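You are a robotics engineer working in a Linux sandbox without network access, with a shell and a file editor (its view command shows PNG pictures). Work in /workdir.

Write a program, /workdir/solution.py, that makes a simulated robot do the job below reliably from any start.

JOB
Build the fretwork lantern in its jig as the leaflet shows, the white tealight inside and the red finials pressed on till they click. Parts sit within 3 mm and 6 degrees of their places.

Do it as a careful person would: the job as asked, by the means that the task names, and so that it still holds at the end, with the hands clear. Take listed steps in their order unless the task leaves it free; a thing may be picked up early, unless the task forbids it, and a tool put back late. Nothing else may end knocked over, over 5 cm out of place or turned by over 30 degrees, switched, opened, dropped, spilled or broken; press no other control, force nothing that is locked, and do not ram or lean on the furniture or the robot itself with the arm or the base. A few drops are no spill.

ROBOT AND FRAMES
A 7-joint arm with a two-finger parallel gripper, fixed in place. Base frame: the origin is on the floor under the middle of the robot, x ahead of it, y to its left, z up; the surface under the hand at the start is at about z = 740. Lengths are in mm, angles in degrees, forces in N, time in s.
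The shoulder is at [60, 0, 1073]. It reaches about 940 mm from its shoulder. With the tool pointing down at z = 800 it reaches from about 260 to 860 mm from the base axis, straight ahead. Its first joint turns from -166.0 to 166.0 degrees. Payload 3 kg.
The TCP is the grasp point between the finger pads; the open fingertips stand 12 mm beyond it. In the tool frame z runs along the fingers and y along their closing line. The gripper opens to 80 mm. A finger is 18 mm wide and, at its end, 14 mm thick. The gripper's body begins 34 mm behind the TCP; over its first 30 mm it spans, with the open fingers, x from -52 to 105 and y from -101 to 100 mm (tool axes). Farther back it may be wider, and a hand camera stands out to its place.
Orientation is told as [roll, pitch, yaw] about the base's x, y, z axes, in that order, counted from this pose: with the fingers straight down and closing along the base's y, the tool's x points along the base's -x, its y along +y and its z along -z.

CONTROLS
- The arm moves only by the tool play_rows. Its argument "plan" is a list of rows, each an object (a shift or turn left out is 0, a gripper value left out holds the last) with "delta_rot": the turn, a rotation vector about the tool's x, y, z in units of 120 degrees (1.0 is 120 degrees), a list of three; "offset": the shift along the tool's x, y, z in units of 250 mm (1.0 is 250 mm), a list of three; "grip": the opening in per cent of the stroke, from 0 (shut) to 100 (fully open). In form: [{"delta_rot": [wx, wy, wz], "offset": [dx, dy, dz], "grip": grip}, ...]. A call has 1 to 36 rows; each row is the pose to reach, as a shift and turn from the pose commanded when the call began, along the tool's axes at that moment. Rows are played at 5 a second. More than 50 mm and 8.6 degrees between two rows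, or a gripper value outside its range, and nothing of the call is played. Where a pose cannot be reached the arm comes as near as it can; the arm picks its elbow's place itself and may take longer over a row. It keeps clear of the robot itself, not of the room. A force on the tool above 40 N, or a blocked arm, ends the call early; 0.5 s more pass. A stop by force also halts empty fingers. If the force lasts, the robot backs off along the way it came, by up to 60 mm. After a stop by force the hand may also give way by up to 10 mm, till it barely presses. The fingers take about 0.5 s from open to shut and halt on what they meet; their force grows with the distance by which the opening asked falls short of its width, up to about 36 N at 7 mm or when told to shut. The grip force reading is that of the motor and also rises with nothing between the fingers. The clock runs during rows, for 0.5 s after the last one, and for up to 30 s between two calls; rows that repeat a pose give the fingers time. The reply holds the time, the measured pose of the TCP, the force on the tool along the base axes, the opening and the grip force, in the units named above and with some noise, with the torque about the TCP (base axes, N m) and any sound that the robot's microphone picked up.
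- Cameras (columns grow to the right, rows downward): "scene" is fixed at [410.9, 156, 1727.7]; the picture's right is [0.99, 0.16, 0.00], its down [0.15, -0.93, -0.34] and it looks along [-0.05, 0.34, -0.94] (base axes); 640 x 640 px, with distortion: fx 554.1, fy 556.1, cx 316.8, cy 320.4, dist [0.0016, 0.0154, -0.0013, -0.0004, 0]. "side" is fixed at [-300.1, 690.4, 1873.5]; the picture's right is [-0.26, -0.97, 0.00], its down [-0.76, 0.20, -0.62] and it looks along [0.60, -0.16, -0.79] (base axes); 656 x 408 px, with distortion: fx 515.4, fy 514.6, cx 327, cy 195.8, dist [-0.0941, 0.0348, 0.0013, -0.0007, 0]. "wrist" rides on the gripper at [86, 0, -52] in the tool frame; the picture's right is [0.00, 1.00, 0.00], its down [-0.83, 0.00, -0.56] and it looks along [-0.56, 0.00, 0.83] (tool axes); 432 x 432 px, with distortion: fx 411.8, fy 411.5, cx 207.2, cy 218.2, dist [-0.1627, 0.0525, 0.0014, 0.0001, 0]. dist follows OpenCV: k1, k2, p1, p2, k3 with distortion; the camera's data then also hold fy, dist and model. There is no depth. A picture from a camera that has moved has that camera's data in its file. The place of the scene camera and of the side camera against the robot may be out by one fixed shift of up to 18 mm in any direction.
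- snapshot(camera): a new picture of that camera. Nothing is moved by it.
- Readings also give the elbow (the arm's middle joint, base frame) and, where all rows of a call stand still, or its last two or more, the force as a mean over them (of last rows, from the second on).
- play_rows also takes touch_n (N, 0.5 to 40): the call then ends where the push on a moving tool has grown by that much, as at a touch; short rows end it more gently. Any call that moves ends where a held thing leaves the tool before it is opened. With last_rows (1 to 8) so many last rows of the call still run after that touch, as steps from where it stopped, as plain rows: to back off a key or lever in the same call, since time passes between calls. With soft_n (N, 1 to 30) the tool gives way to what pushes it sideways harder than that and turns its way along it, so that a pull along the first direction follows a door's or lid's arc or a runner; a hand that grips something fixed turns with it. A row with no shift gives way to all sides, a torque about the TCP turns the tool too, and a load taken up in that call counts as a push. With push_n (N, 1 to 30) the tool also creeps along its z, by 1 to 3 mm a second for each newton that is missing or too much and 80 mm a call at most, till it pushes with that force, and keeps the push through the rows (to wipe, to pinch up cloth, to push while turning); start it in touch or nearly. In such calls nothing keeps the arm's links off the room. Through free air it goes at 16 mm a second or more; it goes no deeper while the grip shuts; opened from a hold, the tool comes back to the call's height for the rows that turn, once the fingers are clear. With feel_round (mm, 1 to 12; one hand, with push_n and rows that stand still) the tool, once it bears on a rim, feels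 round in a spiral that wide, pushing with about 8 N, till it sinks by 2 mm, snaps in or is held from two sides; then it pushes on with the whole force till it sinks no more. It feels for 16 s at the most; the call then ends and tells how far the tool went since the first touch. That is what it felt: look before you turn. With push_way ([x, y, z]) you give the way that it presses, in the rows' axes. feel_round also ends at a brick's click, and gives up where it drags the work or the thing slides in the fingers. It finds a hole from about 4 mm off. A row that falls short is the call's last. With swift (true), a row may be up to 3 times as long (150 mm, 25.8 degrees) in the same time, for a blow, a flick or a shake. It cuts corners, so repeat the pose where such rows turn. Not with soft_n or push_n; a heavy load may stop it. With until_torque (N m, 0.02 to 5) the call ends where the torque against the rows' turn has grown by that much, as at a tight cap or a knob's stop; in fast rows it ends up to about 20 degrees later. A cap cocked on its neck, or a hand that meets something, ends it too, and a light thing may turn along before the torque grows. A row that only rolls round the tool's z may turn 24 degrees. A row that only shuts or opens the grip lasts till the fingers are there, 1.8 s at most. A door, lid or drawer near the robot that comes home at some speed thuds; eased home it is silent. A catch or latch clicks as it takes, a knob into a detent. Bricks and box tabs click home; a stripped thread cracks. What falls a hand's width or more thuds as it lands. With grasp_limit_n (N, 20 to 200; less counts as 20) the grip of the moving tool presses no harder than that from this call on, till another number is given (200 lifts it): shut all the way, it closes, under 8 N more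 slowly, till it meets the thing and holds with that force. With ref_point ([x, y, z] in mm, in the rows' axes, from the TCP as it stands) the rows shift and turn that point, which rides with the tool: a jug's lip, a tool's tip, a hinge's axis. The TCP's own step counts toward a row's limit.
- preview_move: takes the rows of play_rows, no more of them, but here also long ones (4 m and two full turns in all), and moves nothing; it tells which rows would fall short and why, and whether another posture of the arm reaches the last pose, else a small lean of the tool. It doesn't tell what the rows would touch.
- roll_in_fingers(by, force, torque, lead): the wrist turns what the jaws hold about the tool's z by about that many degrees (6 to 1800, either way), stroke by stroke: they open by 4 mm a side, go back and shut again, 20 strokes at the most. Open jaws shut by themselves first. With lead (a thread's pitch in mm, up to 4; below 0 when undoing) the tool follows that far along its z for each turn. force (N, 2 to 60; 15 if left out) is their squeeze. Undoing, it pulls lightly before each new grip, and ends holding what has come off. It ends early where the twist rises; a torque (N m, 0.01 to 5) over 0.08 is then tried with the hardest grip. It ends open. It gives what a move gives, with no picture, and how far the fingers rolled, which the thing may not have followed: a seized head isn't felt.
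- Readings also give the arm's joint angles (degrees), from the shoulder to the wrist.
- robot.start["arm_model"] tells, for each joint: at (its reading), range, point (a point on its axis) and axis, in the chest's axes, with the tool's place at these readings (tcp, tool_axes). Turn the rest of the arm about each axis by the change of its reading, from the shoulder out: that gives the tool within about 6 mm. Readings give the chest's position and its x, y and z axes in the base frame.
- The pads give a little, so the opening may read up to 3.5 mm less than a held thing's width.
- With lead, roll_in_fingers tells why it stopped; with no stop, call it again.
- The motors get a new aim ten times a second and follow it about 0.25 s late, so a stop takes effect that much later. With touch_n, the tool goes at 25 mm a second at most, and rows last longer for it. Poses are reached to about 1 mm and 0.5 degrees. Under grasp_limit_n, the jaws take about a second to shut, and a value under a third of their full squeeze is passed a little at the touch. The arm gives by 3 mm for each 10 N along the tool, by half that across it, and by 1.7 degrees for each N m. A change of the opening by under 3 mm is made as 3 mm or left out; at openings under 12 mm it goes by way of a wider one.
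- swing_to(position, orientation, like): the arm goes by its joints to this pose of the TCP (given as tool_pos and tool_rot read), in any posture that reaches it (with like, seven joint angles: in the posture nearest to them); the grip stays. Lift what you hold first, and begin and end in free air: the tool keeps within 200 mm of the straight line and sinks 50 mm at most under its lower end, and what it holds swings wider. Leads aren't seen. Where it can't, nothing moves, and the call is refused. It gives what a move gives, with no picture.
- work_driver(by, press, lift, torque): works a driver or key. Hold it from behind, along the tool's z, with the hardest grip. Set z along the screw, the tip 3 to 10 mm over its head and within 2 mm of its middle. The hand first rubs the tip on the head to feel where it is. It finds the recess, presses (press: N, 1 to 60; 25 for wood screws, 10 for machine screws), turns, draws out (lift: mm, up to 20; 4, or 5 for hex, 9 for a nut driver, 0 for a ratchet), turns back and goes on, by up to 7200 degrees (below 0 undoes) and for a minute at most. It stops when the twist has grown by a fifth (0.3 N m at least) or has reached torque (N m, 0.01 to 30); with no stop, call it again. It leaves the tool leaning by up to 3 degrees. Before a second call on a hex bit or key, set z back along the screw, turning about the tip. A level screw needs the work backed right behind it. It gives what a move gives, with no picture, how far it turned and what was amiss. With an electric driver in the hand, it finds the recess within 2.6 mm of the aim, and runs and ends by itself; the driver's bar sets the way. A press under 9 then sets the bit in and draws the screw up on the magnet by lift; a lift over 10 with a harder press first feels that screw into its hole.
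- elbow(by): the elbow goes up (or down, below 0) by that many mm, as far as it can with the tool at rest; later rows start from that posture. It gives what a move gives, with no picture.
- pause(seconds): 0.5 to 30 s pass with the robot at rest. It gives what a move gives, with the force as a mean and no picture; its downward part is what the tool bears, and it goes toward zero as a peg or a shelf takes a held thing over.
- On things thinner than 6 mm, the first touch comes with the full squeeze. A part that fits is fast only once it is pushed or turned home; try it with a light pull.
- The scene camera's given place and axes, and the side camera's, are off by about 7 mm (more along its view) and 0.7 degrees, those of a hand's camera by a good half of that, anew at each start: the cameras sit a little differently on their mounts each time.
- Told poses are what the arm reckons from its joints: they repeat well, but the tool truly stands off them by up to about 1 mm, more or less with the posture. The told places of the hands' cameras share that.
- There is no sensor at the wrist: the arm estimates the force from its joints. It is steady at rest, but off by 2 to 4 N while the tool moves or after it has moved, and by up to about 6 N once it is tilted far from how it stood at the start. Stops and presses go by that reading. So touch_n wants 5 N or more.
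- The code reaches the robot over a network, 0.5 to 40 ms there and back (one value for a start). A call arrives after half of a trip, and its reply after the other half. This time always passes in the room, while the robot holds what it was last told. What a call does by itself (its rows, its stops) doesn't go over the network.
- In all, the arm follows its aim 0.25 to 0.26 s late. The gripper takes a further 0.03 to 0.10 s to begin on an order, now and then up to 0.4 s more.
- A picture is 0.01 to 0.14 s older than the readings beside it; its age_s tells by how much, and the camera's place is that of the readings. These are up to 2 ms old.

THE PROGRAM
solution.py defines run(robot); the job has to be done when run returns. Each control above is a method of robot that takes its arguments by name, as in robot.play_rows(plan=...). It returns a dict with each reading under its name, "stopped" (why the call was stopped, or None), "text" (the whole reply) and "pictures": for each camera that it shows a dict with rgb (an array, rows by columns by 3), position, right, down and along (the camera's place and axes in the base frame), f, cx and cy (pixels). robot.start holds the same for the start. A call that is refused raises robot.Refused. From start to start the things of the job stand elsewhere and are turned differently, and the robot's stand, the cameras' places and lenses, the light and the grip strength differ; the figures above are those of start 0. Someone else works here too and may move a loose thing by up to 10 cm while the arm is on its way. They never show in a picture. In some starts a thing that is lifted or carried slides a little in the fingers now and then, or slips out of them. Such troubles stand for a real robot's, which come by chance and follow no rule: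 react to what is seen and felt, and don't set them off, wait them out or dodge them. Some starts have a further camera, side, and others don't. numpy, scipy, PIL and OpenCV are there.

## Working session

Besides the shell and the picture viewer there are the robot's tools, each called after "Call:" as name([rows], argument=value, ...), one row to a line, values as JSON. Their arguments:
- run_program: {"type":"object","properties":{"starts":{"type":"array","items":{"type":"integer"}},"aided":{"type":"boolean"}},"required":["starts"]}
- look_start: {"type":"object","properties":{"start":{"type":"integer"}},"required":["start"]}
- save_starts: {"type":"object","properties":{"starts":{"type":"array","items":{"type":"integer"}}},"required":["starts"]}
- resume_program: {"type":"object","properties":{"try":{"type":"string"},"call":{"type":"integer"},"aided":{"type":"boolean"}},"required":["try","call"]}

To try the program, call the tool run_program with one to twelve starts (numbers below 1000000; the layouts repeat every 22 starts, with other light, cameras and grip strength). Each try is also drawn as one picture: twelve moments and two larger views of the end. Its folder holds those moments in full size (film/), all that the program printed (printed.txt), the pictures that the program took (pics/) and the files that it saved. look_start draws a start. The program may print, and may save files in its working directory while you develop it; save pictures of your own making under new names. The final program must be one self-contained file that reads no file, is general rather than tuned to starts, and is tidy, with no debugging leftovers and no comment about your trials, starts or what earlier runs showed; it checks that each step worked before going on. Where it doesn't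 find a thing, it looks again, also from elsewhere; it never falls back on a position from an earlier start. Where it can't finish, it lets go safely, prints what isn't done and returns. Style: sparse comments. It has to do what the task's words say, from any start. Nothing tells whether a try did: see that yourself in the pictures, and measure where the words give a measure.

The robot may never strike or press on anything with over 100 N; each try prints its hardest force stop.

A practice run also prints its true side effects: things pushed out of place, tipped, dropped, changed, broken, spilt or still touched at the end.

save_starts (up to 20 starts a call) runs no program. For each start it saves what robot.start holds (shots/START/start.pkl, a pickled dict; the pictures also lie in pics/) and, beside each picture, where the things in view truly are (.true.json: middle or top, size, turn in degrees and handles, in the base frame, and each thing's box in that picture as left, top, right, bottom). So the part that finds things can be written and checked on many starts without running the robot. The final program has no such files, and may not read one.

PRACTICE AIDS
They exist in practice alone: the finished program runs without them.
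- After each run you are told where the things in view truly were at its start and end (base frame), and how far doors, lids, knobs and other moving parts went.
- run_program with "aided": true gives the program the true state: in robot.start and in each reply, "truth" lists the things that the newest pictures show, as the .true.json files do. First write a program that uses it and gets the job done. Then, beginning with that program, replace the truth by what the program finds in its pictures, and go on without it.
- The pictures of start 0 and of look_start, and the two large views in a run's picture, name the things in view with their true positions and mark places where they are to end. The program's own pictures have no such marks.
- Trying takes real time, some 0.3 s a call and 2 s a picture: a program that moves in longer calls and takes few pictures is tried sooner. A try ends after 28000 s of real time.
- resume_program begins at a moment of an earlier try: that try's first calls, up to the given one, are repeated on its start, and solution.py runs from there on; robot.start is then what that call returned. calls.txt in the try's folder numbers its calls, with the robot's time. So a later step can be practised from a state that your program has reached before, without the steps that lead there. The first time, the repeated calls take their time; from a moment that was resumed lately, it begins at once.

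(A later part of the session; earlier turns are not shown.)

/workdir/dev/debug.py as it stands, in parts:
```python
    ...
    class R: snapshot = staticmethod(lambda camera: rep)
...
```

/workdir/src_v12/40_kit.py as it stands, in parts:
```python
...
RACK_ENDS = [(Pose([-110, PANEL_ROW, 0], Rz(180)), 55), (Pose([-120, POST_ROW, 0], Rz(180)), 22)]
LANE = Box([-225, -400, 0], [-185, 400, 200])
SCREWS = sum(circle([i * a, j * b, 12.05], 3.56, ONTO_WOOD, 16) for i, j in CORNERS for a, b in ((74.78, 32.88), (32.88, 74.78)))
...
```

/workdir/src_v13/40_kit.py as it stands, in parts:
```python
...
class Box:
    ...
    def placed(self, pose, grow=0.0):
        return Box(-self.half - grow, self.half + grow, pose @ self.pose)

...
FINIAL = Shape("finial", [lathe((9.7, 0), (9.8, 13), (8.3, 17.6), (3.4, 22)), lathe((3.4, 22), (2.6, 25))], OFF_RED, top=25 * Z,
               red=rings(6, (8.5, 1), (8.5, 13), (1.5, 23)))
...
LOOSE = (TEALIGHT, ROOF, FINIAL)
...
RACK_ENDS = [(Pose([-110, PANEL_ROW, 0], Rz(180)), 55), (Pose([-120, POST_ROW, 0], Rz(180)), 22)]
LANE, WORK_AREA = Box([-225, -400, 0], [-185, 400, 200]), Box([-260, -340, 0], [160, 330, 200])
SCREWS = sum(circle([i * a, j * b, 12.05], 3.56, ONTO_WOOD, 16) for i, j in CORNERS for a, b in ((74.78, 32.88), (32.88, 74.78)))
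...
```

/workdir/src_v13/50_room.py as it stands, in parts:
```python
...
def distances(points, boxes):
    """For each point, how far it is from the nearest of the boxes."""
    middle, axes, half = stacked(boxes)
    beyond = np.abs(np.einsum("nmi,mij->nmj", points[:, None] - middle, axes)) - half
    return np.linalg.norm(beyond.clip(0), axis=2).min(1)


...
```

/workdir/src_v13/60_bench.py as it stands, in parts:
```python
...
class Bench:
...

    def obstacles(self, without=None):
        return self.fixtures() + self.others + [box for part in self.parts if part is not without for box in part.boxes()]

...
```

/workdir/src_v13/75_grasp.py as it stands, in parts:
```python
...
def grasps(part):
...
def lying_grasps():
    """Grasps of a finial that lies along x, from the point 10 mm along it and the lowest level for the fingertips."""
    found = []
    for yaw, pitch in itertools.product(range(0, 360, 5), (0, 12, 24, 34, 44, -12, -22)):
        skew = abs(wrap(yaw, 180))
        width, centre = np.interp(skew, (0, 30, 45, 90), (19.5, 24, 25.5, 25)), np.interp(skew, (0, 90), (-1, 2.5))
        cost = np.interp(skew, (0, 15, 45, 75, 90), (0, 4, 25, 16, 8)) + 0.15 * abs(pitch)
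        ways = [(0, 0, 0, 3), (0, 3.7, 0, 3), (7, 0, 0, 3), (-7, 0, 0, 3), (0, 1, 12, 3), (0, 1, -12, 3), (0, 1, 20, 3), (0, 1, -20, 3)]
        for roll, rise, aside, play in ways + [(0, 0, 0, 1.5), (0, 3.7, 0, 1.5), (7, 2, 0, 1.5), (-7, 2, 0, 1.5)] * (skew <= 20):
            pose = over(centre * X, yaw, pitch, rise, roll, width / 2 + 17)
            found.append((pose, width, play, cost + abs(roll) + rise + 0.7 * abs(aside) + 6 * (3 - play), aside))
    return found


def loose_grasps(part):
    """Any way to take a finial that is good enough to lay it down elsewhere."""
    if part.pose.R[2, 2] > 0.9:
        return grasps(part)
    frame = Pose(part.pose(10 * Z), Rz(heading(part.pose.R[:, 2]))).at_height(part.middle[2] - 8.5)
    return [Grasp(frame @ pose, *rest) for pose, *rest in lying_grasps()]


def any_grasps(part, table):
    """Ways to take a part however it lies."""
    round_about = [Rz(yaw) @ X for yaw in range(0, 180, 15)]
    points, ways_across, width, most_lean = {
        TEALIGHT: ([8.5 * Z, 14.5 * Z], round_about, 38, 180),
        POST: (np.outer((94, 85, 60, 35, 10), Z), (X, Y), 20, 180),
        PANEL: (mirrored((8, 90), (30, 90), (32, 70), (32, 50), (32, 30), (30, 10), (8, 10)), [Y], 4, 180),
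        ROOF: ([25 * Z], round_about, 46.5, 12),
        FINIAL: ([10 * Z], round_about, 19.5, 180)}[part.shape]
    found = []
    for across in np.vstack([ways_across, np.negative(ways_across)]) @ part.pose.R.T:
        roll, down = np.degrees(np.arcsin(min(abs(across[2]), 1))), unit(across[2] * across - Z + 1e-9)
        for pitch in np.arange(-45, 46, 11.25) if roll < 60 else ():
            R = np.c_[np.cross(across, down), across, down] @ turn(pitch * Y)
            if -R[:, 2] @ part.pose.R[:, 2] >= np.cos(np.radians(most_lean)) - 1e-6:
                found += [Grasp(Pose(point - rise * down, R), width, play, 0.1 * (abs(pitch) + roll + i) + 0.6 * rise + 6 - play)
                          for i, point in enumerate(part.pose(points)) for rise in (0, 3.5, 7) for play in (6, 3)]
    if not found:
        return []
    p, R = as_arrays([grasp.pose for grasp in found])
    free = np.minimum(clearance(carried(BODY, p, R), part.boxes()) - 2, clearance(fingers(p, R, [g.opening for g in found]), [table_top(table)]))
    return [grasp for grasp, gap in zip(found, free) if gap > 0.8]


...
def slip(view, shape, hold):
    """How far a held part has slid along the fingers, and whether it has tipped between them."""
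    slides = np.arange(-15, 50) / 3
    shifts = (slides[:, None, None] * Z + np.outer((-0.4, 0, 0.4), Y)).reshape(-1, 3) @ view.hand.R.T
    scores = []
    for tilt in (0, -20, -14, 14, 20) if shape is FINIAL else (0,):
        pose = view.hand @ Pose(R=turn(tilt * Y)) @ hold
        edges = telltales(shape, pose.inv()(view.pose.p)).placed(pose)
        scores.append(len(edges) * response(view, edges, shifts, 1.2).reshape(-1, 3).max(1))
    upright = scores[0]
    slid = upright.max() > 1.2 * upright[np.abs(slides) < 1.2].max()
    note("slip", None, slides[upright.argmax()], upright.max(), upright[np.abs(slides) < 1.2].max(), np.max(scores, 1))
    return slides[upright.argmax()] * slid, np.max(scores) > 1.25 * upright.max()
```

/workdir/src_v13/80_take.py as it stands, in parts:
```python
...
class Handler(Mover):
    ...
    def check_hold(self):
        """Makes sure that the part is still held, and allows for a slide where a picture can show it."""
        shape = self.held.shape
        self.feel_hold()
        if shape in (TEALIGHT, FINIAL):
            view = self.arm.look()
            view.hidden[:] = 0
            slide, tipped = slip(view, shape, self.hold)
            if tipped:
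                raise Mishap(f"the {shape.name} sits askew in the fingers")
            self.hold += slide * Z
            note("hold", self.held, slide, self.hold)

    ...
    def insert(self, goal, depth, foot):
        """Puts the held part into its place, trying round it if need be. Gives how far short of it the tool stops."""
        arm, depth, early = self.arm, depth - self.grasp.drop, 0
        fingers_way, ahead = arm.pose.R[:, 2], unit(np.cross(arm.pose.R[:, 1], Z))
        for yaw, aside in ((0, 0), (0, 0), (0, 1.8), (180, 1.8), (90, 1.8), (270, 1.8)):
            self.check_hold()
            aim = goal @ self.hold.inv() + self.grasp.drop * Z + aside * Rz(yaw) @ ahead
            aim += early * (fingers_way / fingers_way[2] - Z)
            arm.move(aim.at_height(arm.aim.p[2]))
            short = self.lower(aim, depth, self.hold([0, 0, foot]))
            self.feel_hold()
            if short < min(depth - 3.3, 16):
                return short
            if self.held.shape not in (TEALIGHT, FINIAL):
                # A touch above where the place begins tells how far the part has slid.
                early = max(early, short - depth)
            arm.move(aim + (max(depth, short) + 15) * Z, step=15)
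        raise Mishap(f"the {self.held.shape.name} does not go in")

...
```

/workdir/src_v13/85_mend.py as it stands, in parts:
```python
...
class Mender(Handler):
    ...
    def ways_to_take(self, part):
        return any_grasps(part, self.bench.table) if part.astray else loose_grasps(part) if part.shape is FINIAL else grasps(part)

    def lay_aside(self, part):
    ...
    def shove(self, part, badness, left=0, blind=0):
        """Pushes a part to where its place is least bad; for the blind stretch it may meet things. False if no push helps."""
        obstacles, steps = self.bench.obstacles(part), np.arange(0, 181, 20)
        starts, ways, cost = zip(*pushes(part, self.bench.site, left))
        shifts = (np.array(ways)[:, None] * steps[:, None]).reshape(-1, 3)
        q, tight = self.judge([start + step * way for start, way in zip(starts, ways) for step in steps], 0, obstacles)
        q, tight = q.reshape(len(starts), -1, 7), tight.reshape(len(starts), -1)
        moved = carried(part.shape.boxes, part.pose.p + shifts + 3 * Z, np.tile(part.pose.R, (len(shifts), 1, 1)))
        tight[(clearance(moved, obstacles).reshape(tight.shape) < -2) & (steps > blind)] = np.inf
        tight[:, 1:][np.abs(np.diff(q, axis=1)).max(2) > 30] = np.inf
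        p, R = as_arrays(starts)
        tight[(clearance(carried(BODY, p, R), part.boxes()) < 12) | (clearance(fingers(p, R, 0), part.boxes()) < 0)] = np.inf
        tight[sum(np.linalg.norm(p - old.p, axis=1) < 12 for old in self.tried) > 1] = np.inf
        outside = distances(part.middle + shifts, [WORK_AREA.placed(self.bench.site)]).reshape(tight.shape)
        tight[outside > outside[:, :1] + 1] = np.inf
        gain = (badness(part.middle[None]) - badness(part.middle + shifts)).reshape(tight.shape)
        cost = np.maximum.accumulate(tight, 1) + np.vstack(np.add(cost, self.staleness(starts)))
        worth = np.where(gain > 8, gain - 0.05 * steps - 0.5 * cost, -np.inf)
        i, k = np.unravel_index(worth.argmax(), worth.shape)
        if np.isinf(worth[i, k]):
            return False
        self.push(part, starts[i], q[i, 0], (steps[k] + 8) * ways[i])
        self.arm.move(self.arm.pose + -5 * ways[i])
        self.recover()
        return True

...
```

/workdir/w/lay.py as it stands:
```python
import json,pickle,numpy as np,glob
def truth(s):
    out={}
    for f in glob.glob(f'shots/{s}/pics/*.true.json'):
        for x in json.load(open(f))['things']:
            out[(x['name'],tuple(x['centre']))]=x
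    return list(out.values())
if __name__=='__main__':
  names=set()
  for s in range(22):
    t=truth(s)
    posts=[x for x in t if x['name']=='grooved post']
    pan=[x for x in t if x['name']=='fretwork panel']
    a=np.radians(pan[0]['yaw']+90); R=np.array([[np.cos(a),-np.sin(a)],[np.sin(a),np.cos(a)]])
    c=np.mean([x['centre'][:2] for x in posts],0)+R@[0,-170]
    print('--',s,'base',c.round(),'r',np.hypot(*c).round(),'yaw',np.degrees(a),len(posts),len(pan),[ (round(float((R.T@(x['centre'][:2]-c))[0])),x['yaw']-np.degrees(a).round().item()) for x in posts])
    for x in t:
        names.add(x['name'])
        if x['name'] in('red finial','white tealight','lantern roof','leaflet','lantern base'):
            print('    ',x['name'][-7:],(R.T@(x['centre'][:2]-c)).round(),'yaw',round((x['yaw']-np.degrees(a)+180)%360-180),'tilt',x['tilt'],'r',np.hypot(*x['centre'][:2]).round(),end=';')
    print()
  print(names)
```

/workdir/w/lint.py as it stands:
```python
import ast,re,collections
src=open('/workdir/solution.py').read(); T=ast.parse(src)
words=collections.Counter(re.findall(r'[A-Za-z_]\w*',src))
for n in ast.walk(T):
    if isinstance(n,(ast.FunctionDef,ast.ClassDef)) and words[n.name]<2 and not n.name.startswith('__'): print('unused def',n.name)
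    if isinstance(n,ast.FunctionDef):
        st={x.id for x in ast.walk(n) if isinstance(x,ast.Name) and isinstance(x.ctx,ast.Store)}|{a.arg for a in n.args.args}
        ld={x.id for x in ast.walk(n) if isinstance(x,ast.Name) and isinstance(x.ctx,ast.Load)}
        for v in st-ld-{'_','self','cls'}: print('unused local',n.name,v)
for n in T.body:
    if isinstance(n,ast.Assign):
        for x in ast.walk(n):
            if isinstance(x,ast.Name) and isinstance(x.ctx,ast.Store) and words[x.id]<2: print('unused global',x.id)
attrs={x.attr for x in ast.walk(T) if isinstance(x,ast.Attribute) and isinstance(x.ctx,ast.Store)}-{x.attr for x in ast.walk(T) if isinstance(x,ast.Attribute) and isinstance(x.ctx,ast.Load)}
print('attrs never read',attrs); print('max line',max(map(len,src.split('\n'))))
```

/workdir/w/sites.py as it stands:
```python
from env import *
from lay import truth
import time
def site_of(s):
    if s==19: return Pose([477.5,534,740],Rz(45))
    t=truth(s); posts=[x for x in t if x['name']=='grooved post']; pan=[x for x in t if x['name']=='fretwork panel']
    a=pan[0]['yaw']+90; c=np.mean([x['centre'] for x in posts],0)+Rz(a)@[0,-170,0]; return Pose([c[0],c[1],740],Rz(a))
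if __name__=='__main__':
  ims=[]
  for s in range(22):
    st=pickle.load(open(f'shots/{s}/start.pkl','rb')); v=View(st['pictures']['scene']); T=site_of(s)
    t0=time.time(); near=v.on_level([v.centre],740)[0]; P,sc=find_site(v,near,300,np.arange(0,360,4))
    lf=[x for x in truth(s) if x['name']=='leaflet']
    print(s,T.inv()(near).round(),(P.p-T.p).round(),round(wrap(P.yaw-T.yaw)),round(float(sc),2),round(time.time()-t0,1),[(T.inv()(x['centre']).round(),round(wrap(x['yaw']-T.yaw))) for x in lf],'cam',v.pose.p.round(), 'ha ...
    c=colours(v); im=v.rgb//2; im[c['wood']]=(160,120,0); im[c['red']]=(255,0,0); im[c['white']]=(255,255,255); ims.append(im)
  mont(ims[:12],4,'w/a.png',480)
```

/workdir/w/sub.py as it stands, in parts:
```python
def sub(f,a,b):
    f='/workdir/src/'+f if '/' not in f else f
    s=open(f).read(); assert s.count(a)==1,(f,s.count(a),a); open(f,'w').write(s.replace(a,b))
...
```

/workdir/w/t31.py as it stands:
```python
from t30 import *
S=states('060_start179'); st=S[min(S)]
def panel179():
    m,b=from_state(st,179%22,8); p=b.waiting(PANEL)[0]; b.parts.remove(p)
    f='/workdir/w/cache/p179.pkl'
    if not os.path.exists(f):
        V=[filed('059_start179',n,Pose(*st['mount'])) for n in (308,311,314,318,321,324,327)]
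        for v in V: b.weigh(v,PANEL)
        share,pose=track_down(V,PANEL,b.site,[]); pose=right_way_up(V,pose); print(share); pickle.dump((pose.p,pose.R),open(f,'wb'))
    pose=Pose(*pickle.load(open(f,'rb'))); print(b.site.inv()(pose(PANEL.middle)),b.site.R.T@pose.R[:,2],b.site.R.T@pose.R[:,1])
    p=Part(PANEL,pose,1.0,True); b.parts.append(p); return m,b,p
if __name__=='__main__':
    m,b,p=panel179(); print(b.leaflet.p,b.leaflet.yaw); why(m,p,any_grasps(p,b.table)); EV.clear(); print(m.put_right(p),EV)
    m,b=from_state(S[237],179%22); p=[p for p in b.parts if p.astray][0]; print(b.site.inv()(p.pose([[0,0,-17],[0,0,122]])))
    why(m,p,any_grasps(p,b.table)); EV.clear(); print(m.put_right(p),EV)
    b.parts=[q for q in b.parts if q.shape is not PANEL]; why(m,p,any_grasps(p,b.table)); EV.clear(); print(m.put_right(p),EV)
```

```bash
cd /workdir; cat > w/ed.py <<'EOF'
from sub import *
sub('80_take.py','if short < min(depth - 3.3, 16):','if short < min(depth - 3.3, max(16, depth / 4)):')
sub('80_take.py','''            if tipped:
''','''            if tipped or shape is FINIAL and abs(slide) > 2.5:
''')
sub('75_grasp.py','for tilt in (0, -20, -14, 14, 20) if','for tilt in (0, -35, -20, -14, 14, 20, 35) if')
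sub('85_mend.py','''        return any_grasps(part, self.bench.table) if part.astray else loose_grasps(part) if part.shape is FINIAL else grasps(part)
''','''        if not part.astray:
            return loose_grasps(part) if part.shape is FINIAL else grasps(part)
        lying = part.shape is FINIAL and abs(part.pose.R[2, 2]) < 0.35
        return any_grasps(part, self.bench.table) + (loose_grasps(part) if lying else [])
''')
sub('75_grasp.py','''    found = []
    for across in np.vstack''','''    found, rises = [], (0, 3.5, 7) if part.shape in LOOSE else (0, 3.5, 7, 11)
    for across in np.vstack''')
sub('75_grasp.py','for rise in (0, 3.5, 7) for play','for rise in rises for play')
sub('85_mend.py','''        outside = distances(part.middle + shifts, [WORK_AREA.placed(self.bench.site)]).reshape(tight.shape)
''','''        outside = distances(part.middle + shifts, [self.bench.work_area()]).reshape(tight.shape)
''')
sub('40_kit.py','LANE, WORK_AREA = Box([-225, -400, 0], [-185, 400, 200]), Box([-260, -340, 0], [160, 330, 200])','LANE = Box([-225, -400, 0], [-185, 400, 200])')
sub('60_bench.py','''    def obstacles(self, without=None):''','''    def work_area(self):
        return Box([-260, -340, 0], [self.leaflet.p[0] - 70, 330, 200], self.site)

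    def obstacles(self, without=None):''')
EOF
cd w; python3 ed.py; cd ..; ./mk; cat w/env.py; cat w/t8.py | head -60; python3 w/t31.py; python3 w/t30.py
```

```text
1842 solution.py
import glob,pickle,sys,os
import numpy as np
np.set_printoptions(suppress=True,precision=2,linewidth=180)
for _f in sorted(glob.glob('/workdir/src/*.py')): exec(compile(open(_f).read(),_f,'exec'))
from mont import mont
def ortho(v,o,ex,ey,w,h,res,grid=0):
    A,B=np.meshgrid(np.arange(-w,w+1e-6,res),np.arange(-h,h+1e-6,res))
    uv=v.project(np.array(o,float)+A[...,None]*ex+B[...,None]*ey).astype(np.float32)
    im=cv2.remap(v.rgb,uv[...,0],uv[...,1],cv2.INTER_CUBIC)
    if grid:
        g=(np.abs((A+grid/2)%grid-grid/2)<res/2+1e-6)&(np.abs((B+grid/2)%grid-grid/2)<res*2.5)|(np.abs((B+grid/2)%grid-grid/2)<res/2+1e-6)&(np.abs((A+grid/2)%grid-grid/2)<res*2.5)
        im[g]=(0,255,255)
    return im
def note(*a): pass
from t4 import *
site=Pose([665,-10,740],Rz(0))
def why(m,part,G=None):
    G=G or loose_grasps(part); obs=m.bench.obstacles(part)
    p,R=as_arrays([g.pose for g in G]); T=table_top(m.bench.table)
    tips=clearance(fingers(p,R,[g.opening for g in G]),obs); body=clearance(carried(BODY,p,R),obs); bt=clearance(carried(BODY,p,R),[T])
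    q,spare=m.arm.chain.inverse([g.pose for g in G]); wr=clearance(links(m.arm.chain,q),obs+[T])
    mg=np.min([tips-0.8,body-2.5,bt-2.5,spare-4,wr-5],0); print('  feasible',(mg>0).sum())
    for i in np.argsort(-mg)[:4]: print('  ',m.bench.site.inv()(p[i]).round(),(m.bench.site.R.T@R[i])[:,2].round(2),(m.bench.site.R.T@R[i])[:,1].round(2),'cost',round(G[i].cost),'tips',tips[i].round(1),'body',body[i].round(1),bt[i].round(1),'spare',spare[i].round(),'wr',wr[i].round())
if __name__=='__main__':
  for run in ('035_start102','033_start80','034_start14'):
    f=sorted(glob.glob(f'runs/{run}/pics/0*_scene.png'))[1].split('/')[-1][:-4]
    m=from_run(run,f,site,14); b=m.bench
    fin=min(b.waiting(FINIAL),key=lambda p:np.linalg.norm(p.middle[:2]-(891,-135)))
    print(run,'leaflet',b.leaflet.p.round(1),round(b.leaflet.yaw,1),'finial',site.inv()(fin.middle).round(1),round(heading(fin.pose.R[:,2])),[(site.inv()(o.pose.p).round()[:2],o.half.round()[:2]) for o in b.others])
    why(m,fin); EV.clear(); print('  ',m.lay_aside(fin) or m.make_room(fin),EV)
[ 3.56 68.07 60.49] [ 0.01 -0.18  0.98] [ 0.05 -0.98 -0.18]
[169.81  31.92   0.  ] 5.034783902771972
  feasible 4
   [ -4.  59. 111.] [-0.01  0.18 -0.98] [-0.05  0.98  0.18] cost 11 tips 22.8 body 4.2 40.0 spare 61.0 wr 40.0
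   [ -4.  59. 111.] [-0.01  0.18 -0.98] [-0.05  0.98  0.18] cost 8 tips 22.8 body 4.2 40.0 spare 61.0 wr 40.0
   [ -4.  59. 111.] [-0.01  0.18 -0.98] [ 0.05 -0.98 -0.18] cost 11 tips 22.8 body 3.9 40.0 spare 26.0 wr 40.0
   [ -4.  59. 111.] [-0.01  0.18 -0.98] [ 0.05 -0.98 -0.18] cost 8 tips 22.8 body 3.9 40.0 spare 26.0 wr 40.0
True []
[[ 96.42 186.54  29.77]
 [177.73 296.71   5.8 ]]
  feasible 0
   [161. 274.  22.] [-0.42 -0.57 -0.71] [-0.8   0.59  0.01] cost 14 tips -0.1 body 2.4 12.2 spare -1.0 wr 40.0
   [161. 274.  22.] [-0.42 -0.57 -0.71] [-0.8   0.59  0.01] cost 11 tips -0.1 body 2.4 12.2 spare -1.0 wr 40.0
   [161. 274.  18.] [-0.42 -0.57 -0.71] [-0.8   0.59  0.01] cost 12 tips 1.3 body 2.4 8.2 spare -1.0 wr 40.0
   [161. 274.  18.] [-0.42 -0.57 -0.71] [-0.8   0.59  0.01] cost 9 tips 1.3 body 2.4 8.2 spare -1.0 wr 40.0
False ['[4po(136,240) NO]']
  feasible 2
   [112. 208.  36.] [ 0.33  0.45 -0.83] [-0.8   0.59  0.01] cost 13 tips 5.4 body 2.8 8.2 spare 40.0 wr 31.0
   [112. 208.  36.] [ 0.33  0.45 -0.83] [-0.8   0.59  0.01] cost 10 tips 4.2 body 2.8 8.2 spare 40.0 wr 31.0
   [112. 208.  32.] [ 0.33  0.45 -0.83] [-0.8   0.59  0.01] cost 8 tips 1.2 body -0.3 4.2 spare 40.0 wr 30.0
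   [112. 208.  32.] [ 0.33  0.45 -0.83] [-0.8   0.59  0.01] cost 11 tips 2.3 body -0.3 4.2 spare 40.0 wr 30.0
False ['[4po(136,240) NO]']
[146.45  75.88  -0.  ] 0.13441853302663503
0.9476439790575916 [ 62.12 203.15   9.92] [-0.95  0.31  0.  ]
  feasible 0
   [ 63. 203.  17.] [-0.02 -0.05 -1.  ] [-0.31 -0.95  0.06] cost 5 tips -16.2 body -0.2 40.0 spare 32.0 wr 40.0
   [ 63. 203.  17.] [-0.02 -0.05 -1.  ] [ 0.31  0.95 -0.06] cost 5 tips -16.2 body 21.1 40.0 spare 32.0 wr 40.0
   [ 63. 203.  17.] [-0.02 -0.05 -1.  ] [ 0.31  0.95 -0.06] cost 8 tips -16.4 body 21.1 40.0 spare 32.0 wr 40.0
   [ 63. 203.  17.] [-0.02 -0.05 -1.  ] [-0.31 -0.95  0.06] cost 8 tips -16.4 body -0.2 40.0 spare 32.0 wr 40.0
  feasible 6
   [ 61. 203.  17.] [ 0.  0. -1.] [1.   0.04 0.  ] cost 21 tips 1.1 body 5.9 40.0 spare 20.0 wr 40.0
   [ 61. 203.  17.] [ 0.  0. -1.] [-1.   -0.04  0.  ] cost 21 tips 1.1 body 5.9 40.0 spare 36.0 wr 40.0
   [ 61. 203.  17.] [ 0.  0. -1.] [ 1.   -0.05  0.  ] cost 20 tips 0.9 body 5.7 40.0 spare 17.0 wr 40.0
   [ 61. 203.  17.] [ 0.  0. -1.] [-1.    0.05  0.  ] cost 20 tips 0.9 body 5.7 40.0 spare 36.0 wr 40.0
True ['[13fi(62,203) c23]']
0.9278846153846154 [ 99.52 201.15   9.49] [-1.    0.04  0.06]
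  feasible 0
   [101. 201.  16.] [ 0.56 -0.   -0.83] [0.04 1.   0.02] cost 11 tips -18.2 body -6.7 -11.9 spare 36.0 wr 17.0
   [101. 201.  16.] [ 0.56 -0.   -0.83] [-0.04 -1.   -0.02] cost 11 tips -18.2 body -2.7 19.4 spare 36.0 wr 17.0
   [101. 201.  16.] [ 0.38  0.01 -0.92] [0.04 1.   0.02] cost 10 tips -18.2 body -5.6 10.9 spare 37.0 wr 25.0
   [101. 201.  16.] [ 0.38  0.01 -0.92] [-0.04 -1.   -0.02] cost 10 tips -18.2 body 8.2 32.5 spare 37.0 wr 25.0
  feasible 0
   [102. 181.  14.] [ 0.  0. -1.] [-0.05  1.    0.  ] cost 16 tips -0.5 body 11.2 40.0 spare 12.0 wr 32.0
   [102. 181.  16.] [ 0.21  0.01 -0.98] [-0.05  1.    0.  ] cost 18 tips -0.6 body 9.9 31.9 spare 34.0 wr 26.0
   [101. 181.  14.] [ 0.  0. -1.] [0.04 1.   0.  ] cost 15 tips -0.7 body 13.9 40.0 spare 14.0 wr 31.0
   [101. 181.  16.] [ 0.21 -0.01 -0.98] [0.04 1.   0.  ] cost 17 tips -0.8 body 9.9 31.9 spare 34.0 wr 29.0
False ['[13fi(100,201) NO]']
```

```bash
cd /workdir; cat w/dry.py | head -60; nproc; time python3 w/dry.py "list(range(22))" 2>&1 | tail -50 | cut -c1-260
```

```text
from env import *
from sites import site_of
from lay import truth
import time
EV=[]
class Rb:
    class Refused(Exception): pass
class FakeArm(Arm):
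    robot=Rb
    def __init__(s,st):
        s.chain=Chain(st); s.q=np.array(st['joint angles']); p,R=s.chain.forward(s.q)[:2]; s.pose=s.aim=Pose(p[0],R[0]); s.width=80; s.stopped=None; s.reply={'heard':'snap','tool_rot':0}; s.expect=None
    def move(s,*path,grip=None,**o):
        for g in path:
            q,sp=s.chain.inverse([g],s.q)
            if np.linalg.norm(s.chain.forward(q)[0][0]-g.p)>1.5: EV.append('UNREACH')
            s.q=q[0]; s.pose=s.aim=g
        if grip is not None: s.width=grip
        return True
    def settle(s,*a,**k): pass
    def swing(s,like): s.q=like; p,R=s.chain.forward(like)[:2]; s.pose=s.aim=Pose(p[0],R[0]); return True
    def grip(s,o,limit=0): s.width=max(o,s.expect) if o==0 and s.expect else o; return s.width
    def look(s): return None
class Dry(Builder):
    def survey(s,side=1,tidy=True): s.stand_aside(side)
    def spot(s,part,view): part.slack=0.5
    def check_hold(s): pass
    def in_place(s,part): return True
    def read_grooves(s,p): p.pose=p.pose@Pose(R=Rz(90*np.random.randint(4)))
    def choose(s,part,*a):
        r=Builder.choose(s,part,*a)
        if r: s.arm.expect=r[0].width; s.last=r[0]
        return r
    def lower(s,goal,depth,tip): s.arm.move(goal); return 0
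    def lay_aside(s,part):
        xy=s.bench.site.inv()(part.middle); r=Builder.lay_aside(s,part)
        n=sum(p.built for p in s.bench.parts)
        EV.append(f"[{n}{part.shape.name[:2]}({xy[0]:.0f},{xy[1]:.0f})"+(f" c{s.last.cost:.0f}]" if r else " NO]")); return r
    def push(s,part,start,q,shift):
        s.arm.expect=None; Builder.push(s,part,start,q,shift); b=s.bench; n=np.linalg.norm(shift)
        if abs(n%20-8)<1e-3:
            EV.append(f"push{b.site.inv()(part.middle).round()[:2]}by{(b.site.R.T@shift).round()[:2]}"); part.pose=part.pose+(shift-8*unit(shift))
            if part.shape is PANEL:
                flat=Pose([*part.middle[:2],b.table+2],Rz(heading(part.pose.R[:,2]))@turn(90*Y)@Rz(90))@Pose(-PANEL.middle)
                if clearance(carried(PANEL.boxes,*as_arrays([flat])),b.obstacles(part))[0]>0: part.pose=flat
        else:
            way=unit(shift); foot=(start.p+shift+94*way)*vec(1,1,0)+b.table*Z
            yaw=heading(way)+90*np.round((heading(part.pose.R[:,2])-heading(way))/90); R=Rz(yaw)@turn(90*Y)@Rz(90)
            L=99.5 if abs(R[:,2]@way)>0.5 else 85; skew=abs(wrap(part.pose.yaw-yaw,90))
            s.arm.pose=s.arm.aim=start+shift-0 if 0 else Pose(start.p+shift-(L-80)*way,start.R)
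            part.pose=Pose(foot-way*L/2+2*Z,R)@Pose(-PANEL.middle); s.up=(part,foot,way,L); EV.append(f'wall{b.site.inv()(foot).round()[:2]}skew{skew:.0f}')
    def recover(s):
        if getattr(s,'up',None) and s.arm.pose.p[2]>s.bench.table+60:
            part,foot,way,L=s.up; R=turn(90*np.cross(Z,way))@part.pose.R
            part.pose=min(alike(PANEL,Pose(foot-3*way+L/2*Z,R)@Pose(-PANEL.middle)),key=lambda p:p.R[2,0]); EV.append(f'RAISED{R[2,2]:.0f}')
        s.up=None; s.let_go(); s.busy=None
    def find_again(s,*a): pass
    def take_down(s,part):
        n=s.progress; r=Builder.take_down(s,part); EV.append(f'DOWN{n}>{s.progress}{"x" if part in s.hopeless else ""}' if r else 'nodown'); return r
    def find(s,shape): return s.bench.waiting(shape)[::1 if shape in LOOSE else -1]
    def press(s,part,f): s.arm.expect=None; Builder.press(s,part,f); return 0
2
Still running in the background as job /tmp/bash_jobs.1000/6d5debb1743f (pid 20551).
```

```bash
cd /workdir; sed -n 60,120p w/dry.py; ps aux | grep dry | head -3
```

```text
    def press(s,part,f): s.arm.expect=None; Builder.press(s,part,f); return 0
    def build_in(s,part,*a):
        r=Builder.build_in(s,part,*a)
        if not r and part.shape is not FINIAL: EV.append('NOWAY '+part.shape.name)
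        return r
_C={}
def layout(s):
    f=f'/workdir/w/cache/lay{s}.pkl'
    if os.path.exists(f): return pickle.load(open(f,'rb'))
    st=pickle.load(open(f'/workdir/shots/{s}/start.pkl','rb')); T=site_of(s)
    run=sorted(glob.glob(f'/workdir/runs/*_start{s}/log.pkl')); b=None
    for r in run[::-1]:
        try: D=pickle.load(open(r,'rb'))
        except Exception: continue
        if not isinstance(D,dict): continue
        sc=[l for l in D['log'] if l.get('scene')]
        if sc and sc[0]['clock']<30:
            v=View(sc[0]['pic']); b=Bench.seen_in(v); break
    if b is None: v=View(st['pictures']['scene']); b=Bench.seen_in(v)
    b.site=b.base=T; b.stock(); b.survey(v)
    out=dict(leaflet=(b.leaflet.p,b.leaflet.R),parts=[(p.shape.name,p.pose.p,p.pose.R) for p in b.parts[8:]],others=[(o.pose.p,o.pose.R,o.half) for o in b.others])
    os.makedirs('/workdir/w/cache',exist_ok=True); pickle.dump(out,open(f,'wb')); return out
SH={s.name:s for s in (TEALIGHT,POST,PANEL,ROOF,FINIAL)}
def make(s,cls=Dry):
    st=pickle.load(open(f'/workdir/shots/{s}/start.pkl','rb')); L=layout(s); T=site_of(s)
    b=Bench(T,Pose(),Pose(*L['leaflet'])); b.stock()
    b.parts+=[Part(SH[n],Pose(p,R),3.0) for n,p,R in L['parts']]
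    b.others=[Box(-h,h,Pose(p,R)) for p,R,h in L['others']]
    r=Rb(); r.start=st; m=cls(r); m.arm=FakeArm(st); m.bench=b; return m
def go(m,upto=5):
    EV.clear()
    try:
        for _ in range(50):
            if m.progress<(0,1,5,9,10,14)[upto]: m.advance()
    except Trouble as e: EV.append('TROUBLE '+str(e))
if __name__=='__main__':
  for s in eval(sys.argv[1]):
    m=make(s); t0=time.time(); n=len(m.bench.parts); go(m)
    print(s,n,len(m.bench.others),sum(p.built for p in m.bench.parts),' '.join(EV),round(time.time()-t0),flush=True)
agent    20689  0.0  0.0   4320  2672 ?        S    09:17   0:00 grep dry
```

```bash
cd /workdir; ls runs/059_start181 | head; grep -n -i -B6 -A4 "force\b.*40\|above 40\|stopped" runs/059_start181/calls.txt | cut -c1-200 | head -60; head -c 1500 runs/059_start181/calls.txt
```

```text
calls.txt
film
film.png
pics
printed.txt
solution.py
1 0.8 s play_rows
2 3.6 s swing_to
3 4.5 s play_rows
4 4.5 s snapshot
5 10.7 s play_rows
6 13.3 s swing_to
7 14.2 s play_rows
8 14.3 s snapshot
9 15.6 s play_rows
10 17.9 s swing_to
11 18.8 s play_rows
12 18.8 s snapshot
13 20.2 s play_rows
14 22.7 s swing_to
15 23.6 s play_rows
16 23.7 s snapshot
17 25.0 s play_rows
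18 26.7 s swing_to
19 27.6 s play_rows
20 27.6 s snapshot
21 29.0 s play_rows
22 31.8 s swing_to
23 32.8 s play_rows
24 32.9 s snapshot
25 34.0 s play_rows
26 36.0 s swing_to
27 36.9 s play_rows
28 36.9 s snapshot
29 38.3 s play_rows
30 40.2 s swing_to
31 41.1 s play_rows
32 41.1 s snapshot
33 42.6 s play_rows
34 45.7 s swing_to
35 46.8 s play_rows
36 46.9 s snapshot
37 48.1 s play_rows
38 50.1 s swing_to
39 52.1 s swing_to
40 53.1 s play_rows
41 53.1 s snapshot
42 55.6 s play_rows
43 57.3 s swing_to
44 58.2 s play_rows
45 58.3 s snapshot
46 59.4 s swing_to
47 60.3 s play_rows
48 60.3 s snapshot
49 61.4 s swing_to
50 62.3 s play_rows
51 62.3 s snapshot
52 63.5 s swing_to
53 64.4 s play_rows
54 64.5 s snapshot
55 67.7 s swing_to
56 68.6 s play_rows
57 68.6 s snapshot
58 72.3 s swing_to
59 75.0 s swing_to
60 76.7 s play_rows
61 77.6 s play_rows
62 77.6 s snapshot
63 78.9 s play_rows
64 82.0 s play_rows
65 83.5 s play_rows
66 84.7 s play_rows
67 86.3 s swing_to
68 87.2 s play_rows
69 87.3 s snapshot
70 88.0 s play_rows
71 89.9 s play_rows
72 90.7 s play_rows
73 91.4 s play_rows
74 92.1 s play_rows
75 92.8 s play_rows
76 94.3 s play_rows
77 95.0 s play_rows
78 96.2 s
```

```bash
cd /workdir; sed -n 78,135p runs/059_start181/calls.txt | tr '\n' ';'; cat runs/059_start181/printed.txt | head; ls runs/059_start181/pics | grep png | tr '\n' ' ' | cut -c1-1500; cat w/t28.py; cat w/t24.py
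```

```text
78 96.2 s play_rows;79 97.5 s play_rows;80 97.5 s snapshot;81 98.4 s play_rows;82 101.0 s swing_to;83 101.9 s play_rows;84 102.0 s snapshot;85 113.8 s swing_to;86 114.7 s play_rows;87 115.6 s play_rows;88 115.7 s snapshot;89 118.4 s play_rows;90 121.6 s play_rows;91 122.3 s play_rows;92 123.0 s play_rows;93 123.7 s play_rows;94 124.5 s play_rows;95 125.6 s play_rows;96 126.9 s play_rows;97 128.2 s play_rows;98 131.4 s swing_to;99 132.3 s play_rows;100 132.3 s snapshot;101 135.0 s swing_to;102 135.9 s play_rows;103 136.0 s snapshot;104 143.6 s swing_to;105 145.3 s swing_to;106 146.2 s play_rows;107 147.3 s play_rows;108 147.3 s snapshot;109 149.7 s play_rows;110 152.8 s play_rows;111 153.9 s play_rows;112 155.0 s play_rows;113 156.4 s swing_to;114 157.3 s play_rows;115 158.8 s play_rows;116 160.5 s play_rows;117 161.6 s play_rows;118 163.0 s play_rows;119 166.4 s play_rows;120 168.4 s swing_to;121 170.3 s swing_to;122 171.4 s play_rows;123 172.5 s play_rows;124 172.5 s snapshot;125 176.9 s play_rows;126 180.1 s play_rows;127 180.8 s play_rows;128 181.5 s play_rows;129 182.2 s play_rows;130 182.9 s play_rows;131 184.2 s play_rows;132 185.4 s play_rows;133 186.7 s play_rows;134 188.5 s swing_to;135 190.3 s swing_to;000_scene.png 000_side.png 000_wrist.png 004_scene.png 009_wrist.png 014_wrist.png 019_wrist.png 023_wrist.png 028_wrist.png 033_wrist.png 038_wrist.png 043_wrist.png 049_wrist.png 054_wrist.png 057_wrist.png 060_wrist.png 064_wrist.png 068_scene.png 074_wrist.png 083_wrist.png 095_wrist.png 100_scene.png 105_wrist.png 119_scene.png 122_scene.png 128_wrist.png 147_wrist.png 172_wrist.png 178_wrist.png 199_wrist.png 218_wrist.png 222_wrist.png 242_wrist.png 246_wrist.png 264_wrist.png 269_wrist.png 286_wrist.png 289_scene.png 294_wrist.png 314_wrist.png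 320_wrist.png 337_wrist.png 342_wrist.png 360_wrist.png 365_wrist.png 386_wrist.png 390_scene.png 394_wrist.png 410_wrist.png 413_scene.png 418_wrist.png 429_wrist.png 443_wrist.png 447_wrist.png 456_wrist.png 469_wrist.png 475_wrist.png 483_wrist.png 502_wrist.png 506_wrist.png 523_wrist.png 532_wrist.png 548_wrist.png 
import cv2,glob,sys,numpy as np
ims=[]; size=int(sys.argv[2]); k=int(sys.argv[3])
for run,ns in eval(sys.argv[1]):
  for n in ns:
    f=glob.glob(f'/workdir/runs/{run}/pics/{n:03d}_*.png')[0]; im=cv2.imread(f)
    if 'scene' in f: im=im[60:520,80:540]
    im=cv2.resize(im,(size,size),interpolation=cv2.INTER_AREA); cv2.putText(im,run[9:]+':'+str(n),(5,20),0,0.6,(0,255,255),2); ims.append(im)
ims+=[np.zeros_like(ims[0])]*(-len(ims)%k)
cv2.imwrite('/workdir/w/m.png',np.vstack([np.hstack(ims[i:i+k]) for i in range(0,len(ims),k)]))
import glob,re,sys
d=f'/workdir/runs/{sys.argv[1]}'
S=[int(l.split()[0]) for l in open(d+'/calls.txt') if 'snapshot' in l]
P=sorted((int(f.split('/')[-1].split('_')[0]),'scene' in f) for f in glob.glob(d+'/pics/*.png')); P=[p for p in P if p[0]]
print(len(S),len(P),[(p[0],s) for p,s in zip(P,S) if p[1]][:16])
```

```bash
cd /workdir; python3 w/t28.py "[('059_start181',[68,74,83,95,100,105,119,122,128,147])]" 400 4; cat /tmp/bash_jobs.1000/6d5debb1743f/stdout
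```

```text
from env import *
from sites import site_of
from lay import truth
import time
EV=[]
class Rb:
    class Refused(Exception): pass
class FakeArm(Arm):
    robot=Rb
    def __init__(s,st):
        s.chain=Chain(st); s.q=np.array(st['joint angles']); p,R=s.chain.forward(s.q)[:2]; s.pose=s.aim=Pose(p[0],R[0]); s.width=80; s.stopped=None; s.reply={'heard':'snap','tool_rot':0}; s.expect=None
    def move(s,*path,grip=None,**o):
        for g in path:
            q,sp=s.chain.inverse([g],s.q)
            if np.linalg.norm(s.chain.forward(q)[0][0]-g.p)>1.5: EV.append('UNREACH')
            s.q=q[0]; s.pose=s.aim=g
        if grip is not None: s.width=grip
        return True
    def settle(s,*a,**k): pass
    def swing(s,like): s.q=like; p,R=s.chain.forward(like)[:2]; s.pose=s.aim=Pose(p[0],R[0]); return True
    def grip(s,o,limit=0): s.width=max(o,s.expect) if o==0 and s.expect else o; return s.width
    def look(s): return None
class Dry(Builder):
    def survey(s,side=1,tidy=True): s.stand_aside(side)
    def spot(s,part,view): part.slack=0.5
    def check_hold(s): pass
    def in_place(s,part): return True
    def read_grooves(s,p): p.pose=p.pose@Pose(R=Rz(90*np.random.randint(4)))
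    def choose(s,part,*a):
        r=Builder.choose(s,part,*a)
        if r: s.arm.expect=r[0].width; s.last=r[0]
        return r
    def lower(s,goal,depth,tip): s.arm.move(goal); return 0
    def lay_aside(s,part):
        xy=s.bench.site.inv()(part.middle); r=Builder.lay_aside(s,part)
        n=sum(p.built for p in s.bench.parts)
        EV.append(f"[{n}{part.shape.name[:2]}({xy[0]:.0f},{xy[1]:.0f})"+(f" c{s.last.cost:.0f}]" if r else " NO]")); return r
    def push(s,part,start,q,shift):
        s.arm.expect=None; Builder.push(s,part,start,q,shift); b=s.bench; n=np.linalg.norm(shift)
        if abs(n%20-8)<1e-3:
            EV.append(f"push{b.site.inv()(part.middle).round()[:2]}by{(b.site.R.T@shift).round()[:2]}"); part.pose=part.pose+(shift-8*unit(shift))
            if part.shape is PANEL:
                flat=Pose([*part.middle[:2],b.table+2],Rz(heading(part.pose.R[:,2]))@turn(90*Y)@Rz(90))@Pose(-PANEL.middle)
                if clearance(carried(PANEL.boxes,*as_arrays([flat])),b.obstacles(part))[0]>0: part.pose=flat
        else:
            way=unit(shift); foot=(start.p+shift+94*way)*vec(1,1,0)+b.table*Z
            yaw=heading(way)+90*np.round((heading(part.pose.R[:,2])-heading(way))/90); R=Rz(yaw)@turn(90*Y)@Rz(90)
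            L=99.5 if abs(R[:,2]@way)>0.5 else 85; skew=abs(wrap(part.pose.yaw-yaw,90))
            s.arm.pose=s.arm.aim=start+shift-0 if 0 else Pose(start.p+shift-(L-80)*way,start.R)
            part.pose=Pose(foot-way*L/2+2*Z,R)@Pose(-PANEL.middle); s.up=(part,foot,way,L); EV.append(f'wall{b.site.inv()(foot).round()[:2]}skew{skew:.0f}')
    def recover(s):
        if getattr(s,'up',None) and s.arm.pose.p[2]>s.bench.table+60:
            part,foot,way,L=s.up; R=turn(90*np.cross(Z,way))@part.pose.R
            part.pose=min(alike(PANEL,Pose(foot-3*way+L/2*Z,R)@Pose(-PANEL.middle)),key=lambda p:p.R[2,0]); EV.append(f'RAISED{R[2,2]:.0f}')
        s.up=None; s.let_go(); s.busy=None
    def find_again(s,*a): pass
    def take_down(s,part):
        n=s.progress; r=Builder.take_down(s,part); EV.append(f'DOWN{n}>{s.progress}{"x" if part in s.hopeless else ""}' if r else 'nodown'); return r
    def find(s,shape): return s.bench.waiting(shape)[::1 if shape in LOOSE else -1]
    def press(s,part,f): s.arm.expect=None; Builder.press(s,part,f); return 0
2
```

View /workdir/w/m.png

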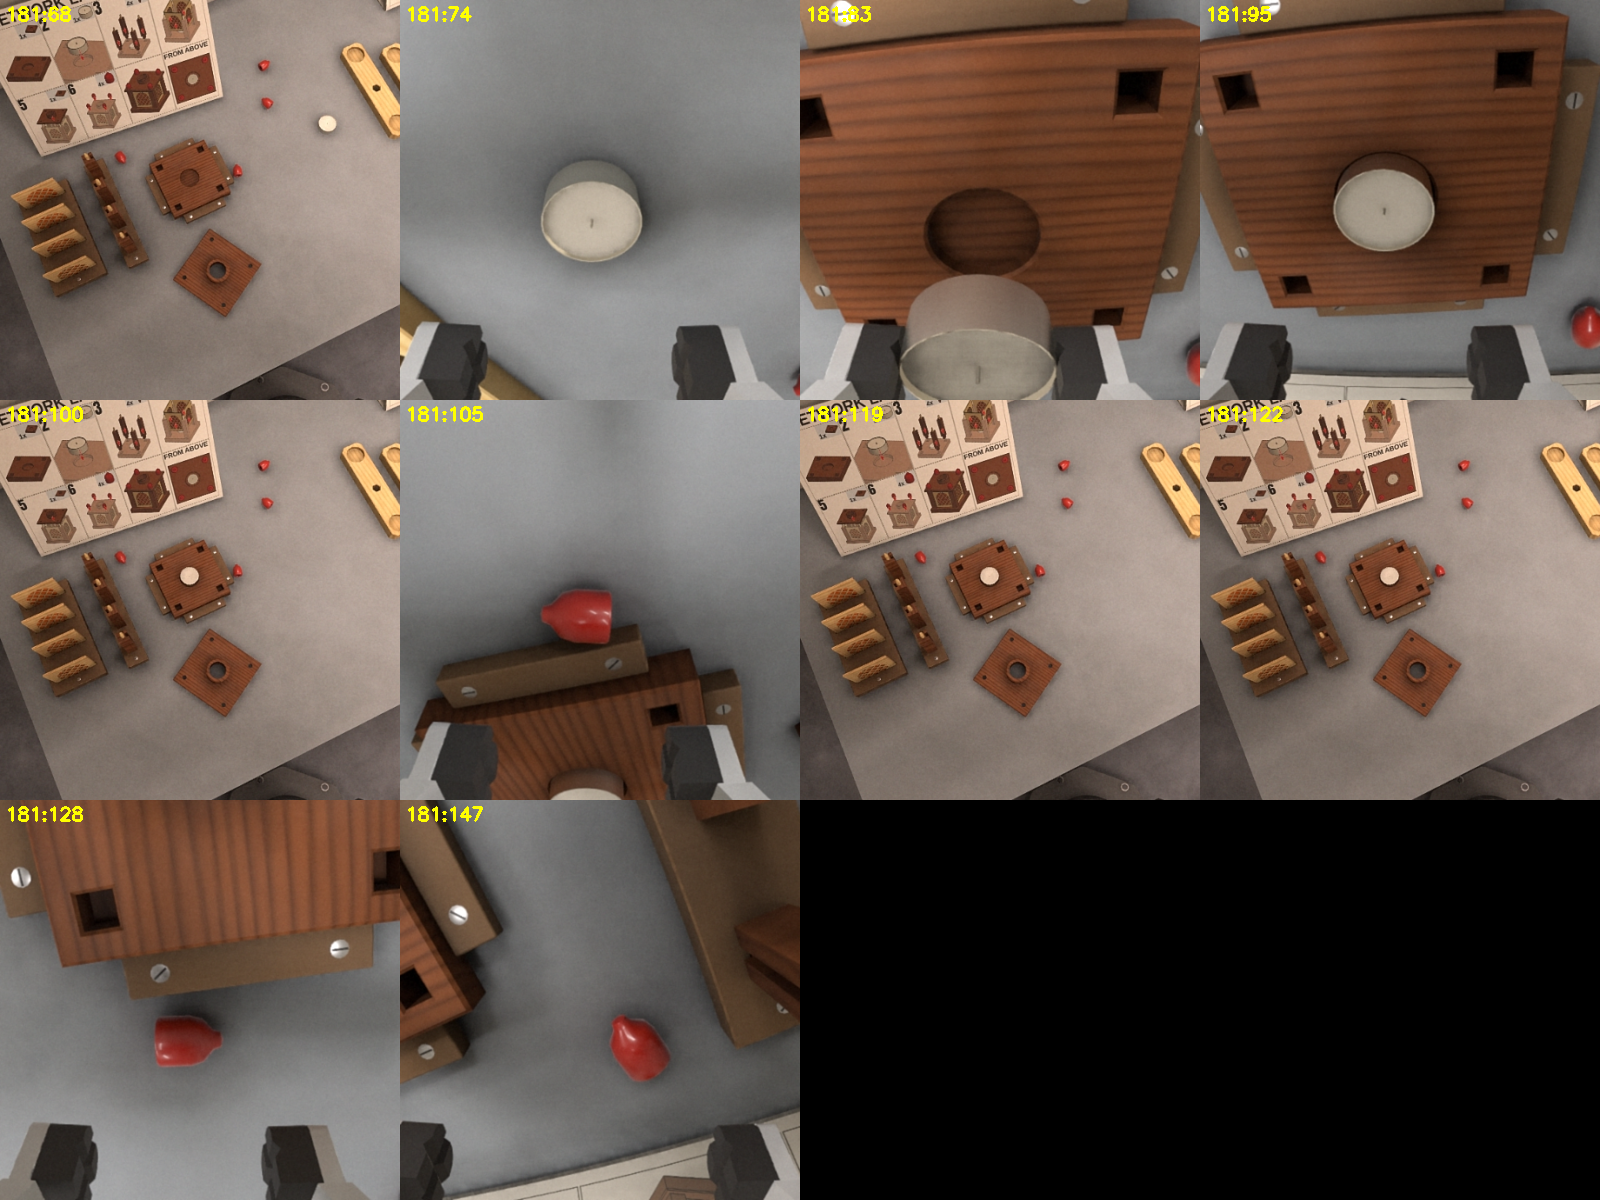

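```bash
cd /workdir; tail -22 /tmp/bash_jobs.1000/6d5debb1743f/stdout; ./mk final; python3 w/lint.py
```

```text
0 14 3 14 [1fi(112,71) c6] [11fi(124,-189) c17] [12fi(95,-261) c10] [13fi(136,-252) c10] 54
1 14 3 14 [13fi(-142,98) c4] 28
2 14 2 14 [13fi(93,-260) c2] 41
3 14 1 14 [1fi(-19,-100) c22] [13fi(-145,-78) c5] 26
4 14 1 14 [1fi(104,119) NO] [1fi(104,119) NO] nodown [2fi(104,119) c5] [13fi(98,-138) c17] 47
5 14 2 14 [1fi(-26,-102) c13] [1fi(108,112) c31] [1fi(173,-270) c21] 36
6 14 2 14 [12fi(-60,-117) c2] [13fi(-6,-135) c9] 27
7 14 4 14 [1fi(108,-82) c0] [1fi(125,112) c10] [13fi(-10,-166) c2] 30
8 14 1 14 [11fi(-141,-66) c8] [12fi(-166,9) c8] [13fi(86,-223) c2] 30
9 14 3 14 [1fi(124,46) c0] [11fi(82,-138) c12] [12fi(130,-263) c10] [13fi(19,-339) c0] 33
10 14 1 14 [11fi(-63,-117) c4] [12fi(100,104) c2] [13fi(-115,-154) c5] 18
11 14 2 14  22
12 14 6 14 [1fi(234,-265) c32] [11fi(-122,41) c9] [12fi(88,-115) c4] [13fi(97,-232) c0] 34
13 14 1 14 [1fi(222,-215) c27] [13fi(-102,-93) c10] 28
14 14 1 14 [1fi(227,-124) c30] [1fi(147,-406) c18] [13fi(-131,74) c2] 33
15 14 2 14 [12fi(139,-181) c17] [13fi(145,231) c8] 40
16 14 2 14 [1fi(139,-10) c0] [12fi(29,-130) c7] [13fi(76,-129) c2] 32
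17 14 4 14 [1fi(129,-53) c3] [1fi(212,-320) c25] [12fi(-13,-164) c10] [13fi(125,-206) c5] 33
18 14 1 14 [13fi(130,-398) c5] 34
19 14 2 14 [1fi(107,-49) c4] [1fi(123,108) c34] [13fi(54,-128) c4] 30
20 14 2 14 [11fi(-125,-33) c4] [12fi(103,-98) c15] [13fi(-184,11) c0] 41
21 14 3 14 [13fi(-57,-236) c2] 19
1733 solution.py
unused def run
unused local __radd__ zero
attrs never read set()
max line 151
```

```bash
cd /workdir; cp solution.py final_v9.py; cp -r src src_v14
```

```text
(no output)
```

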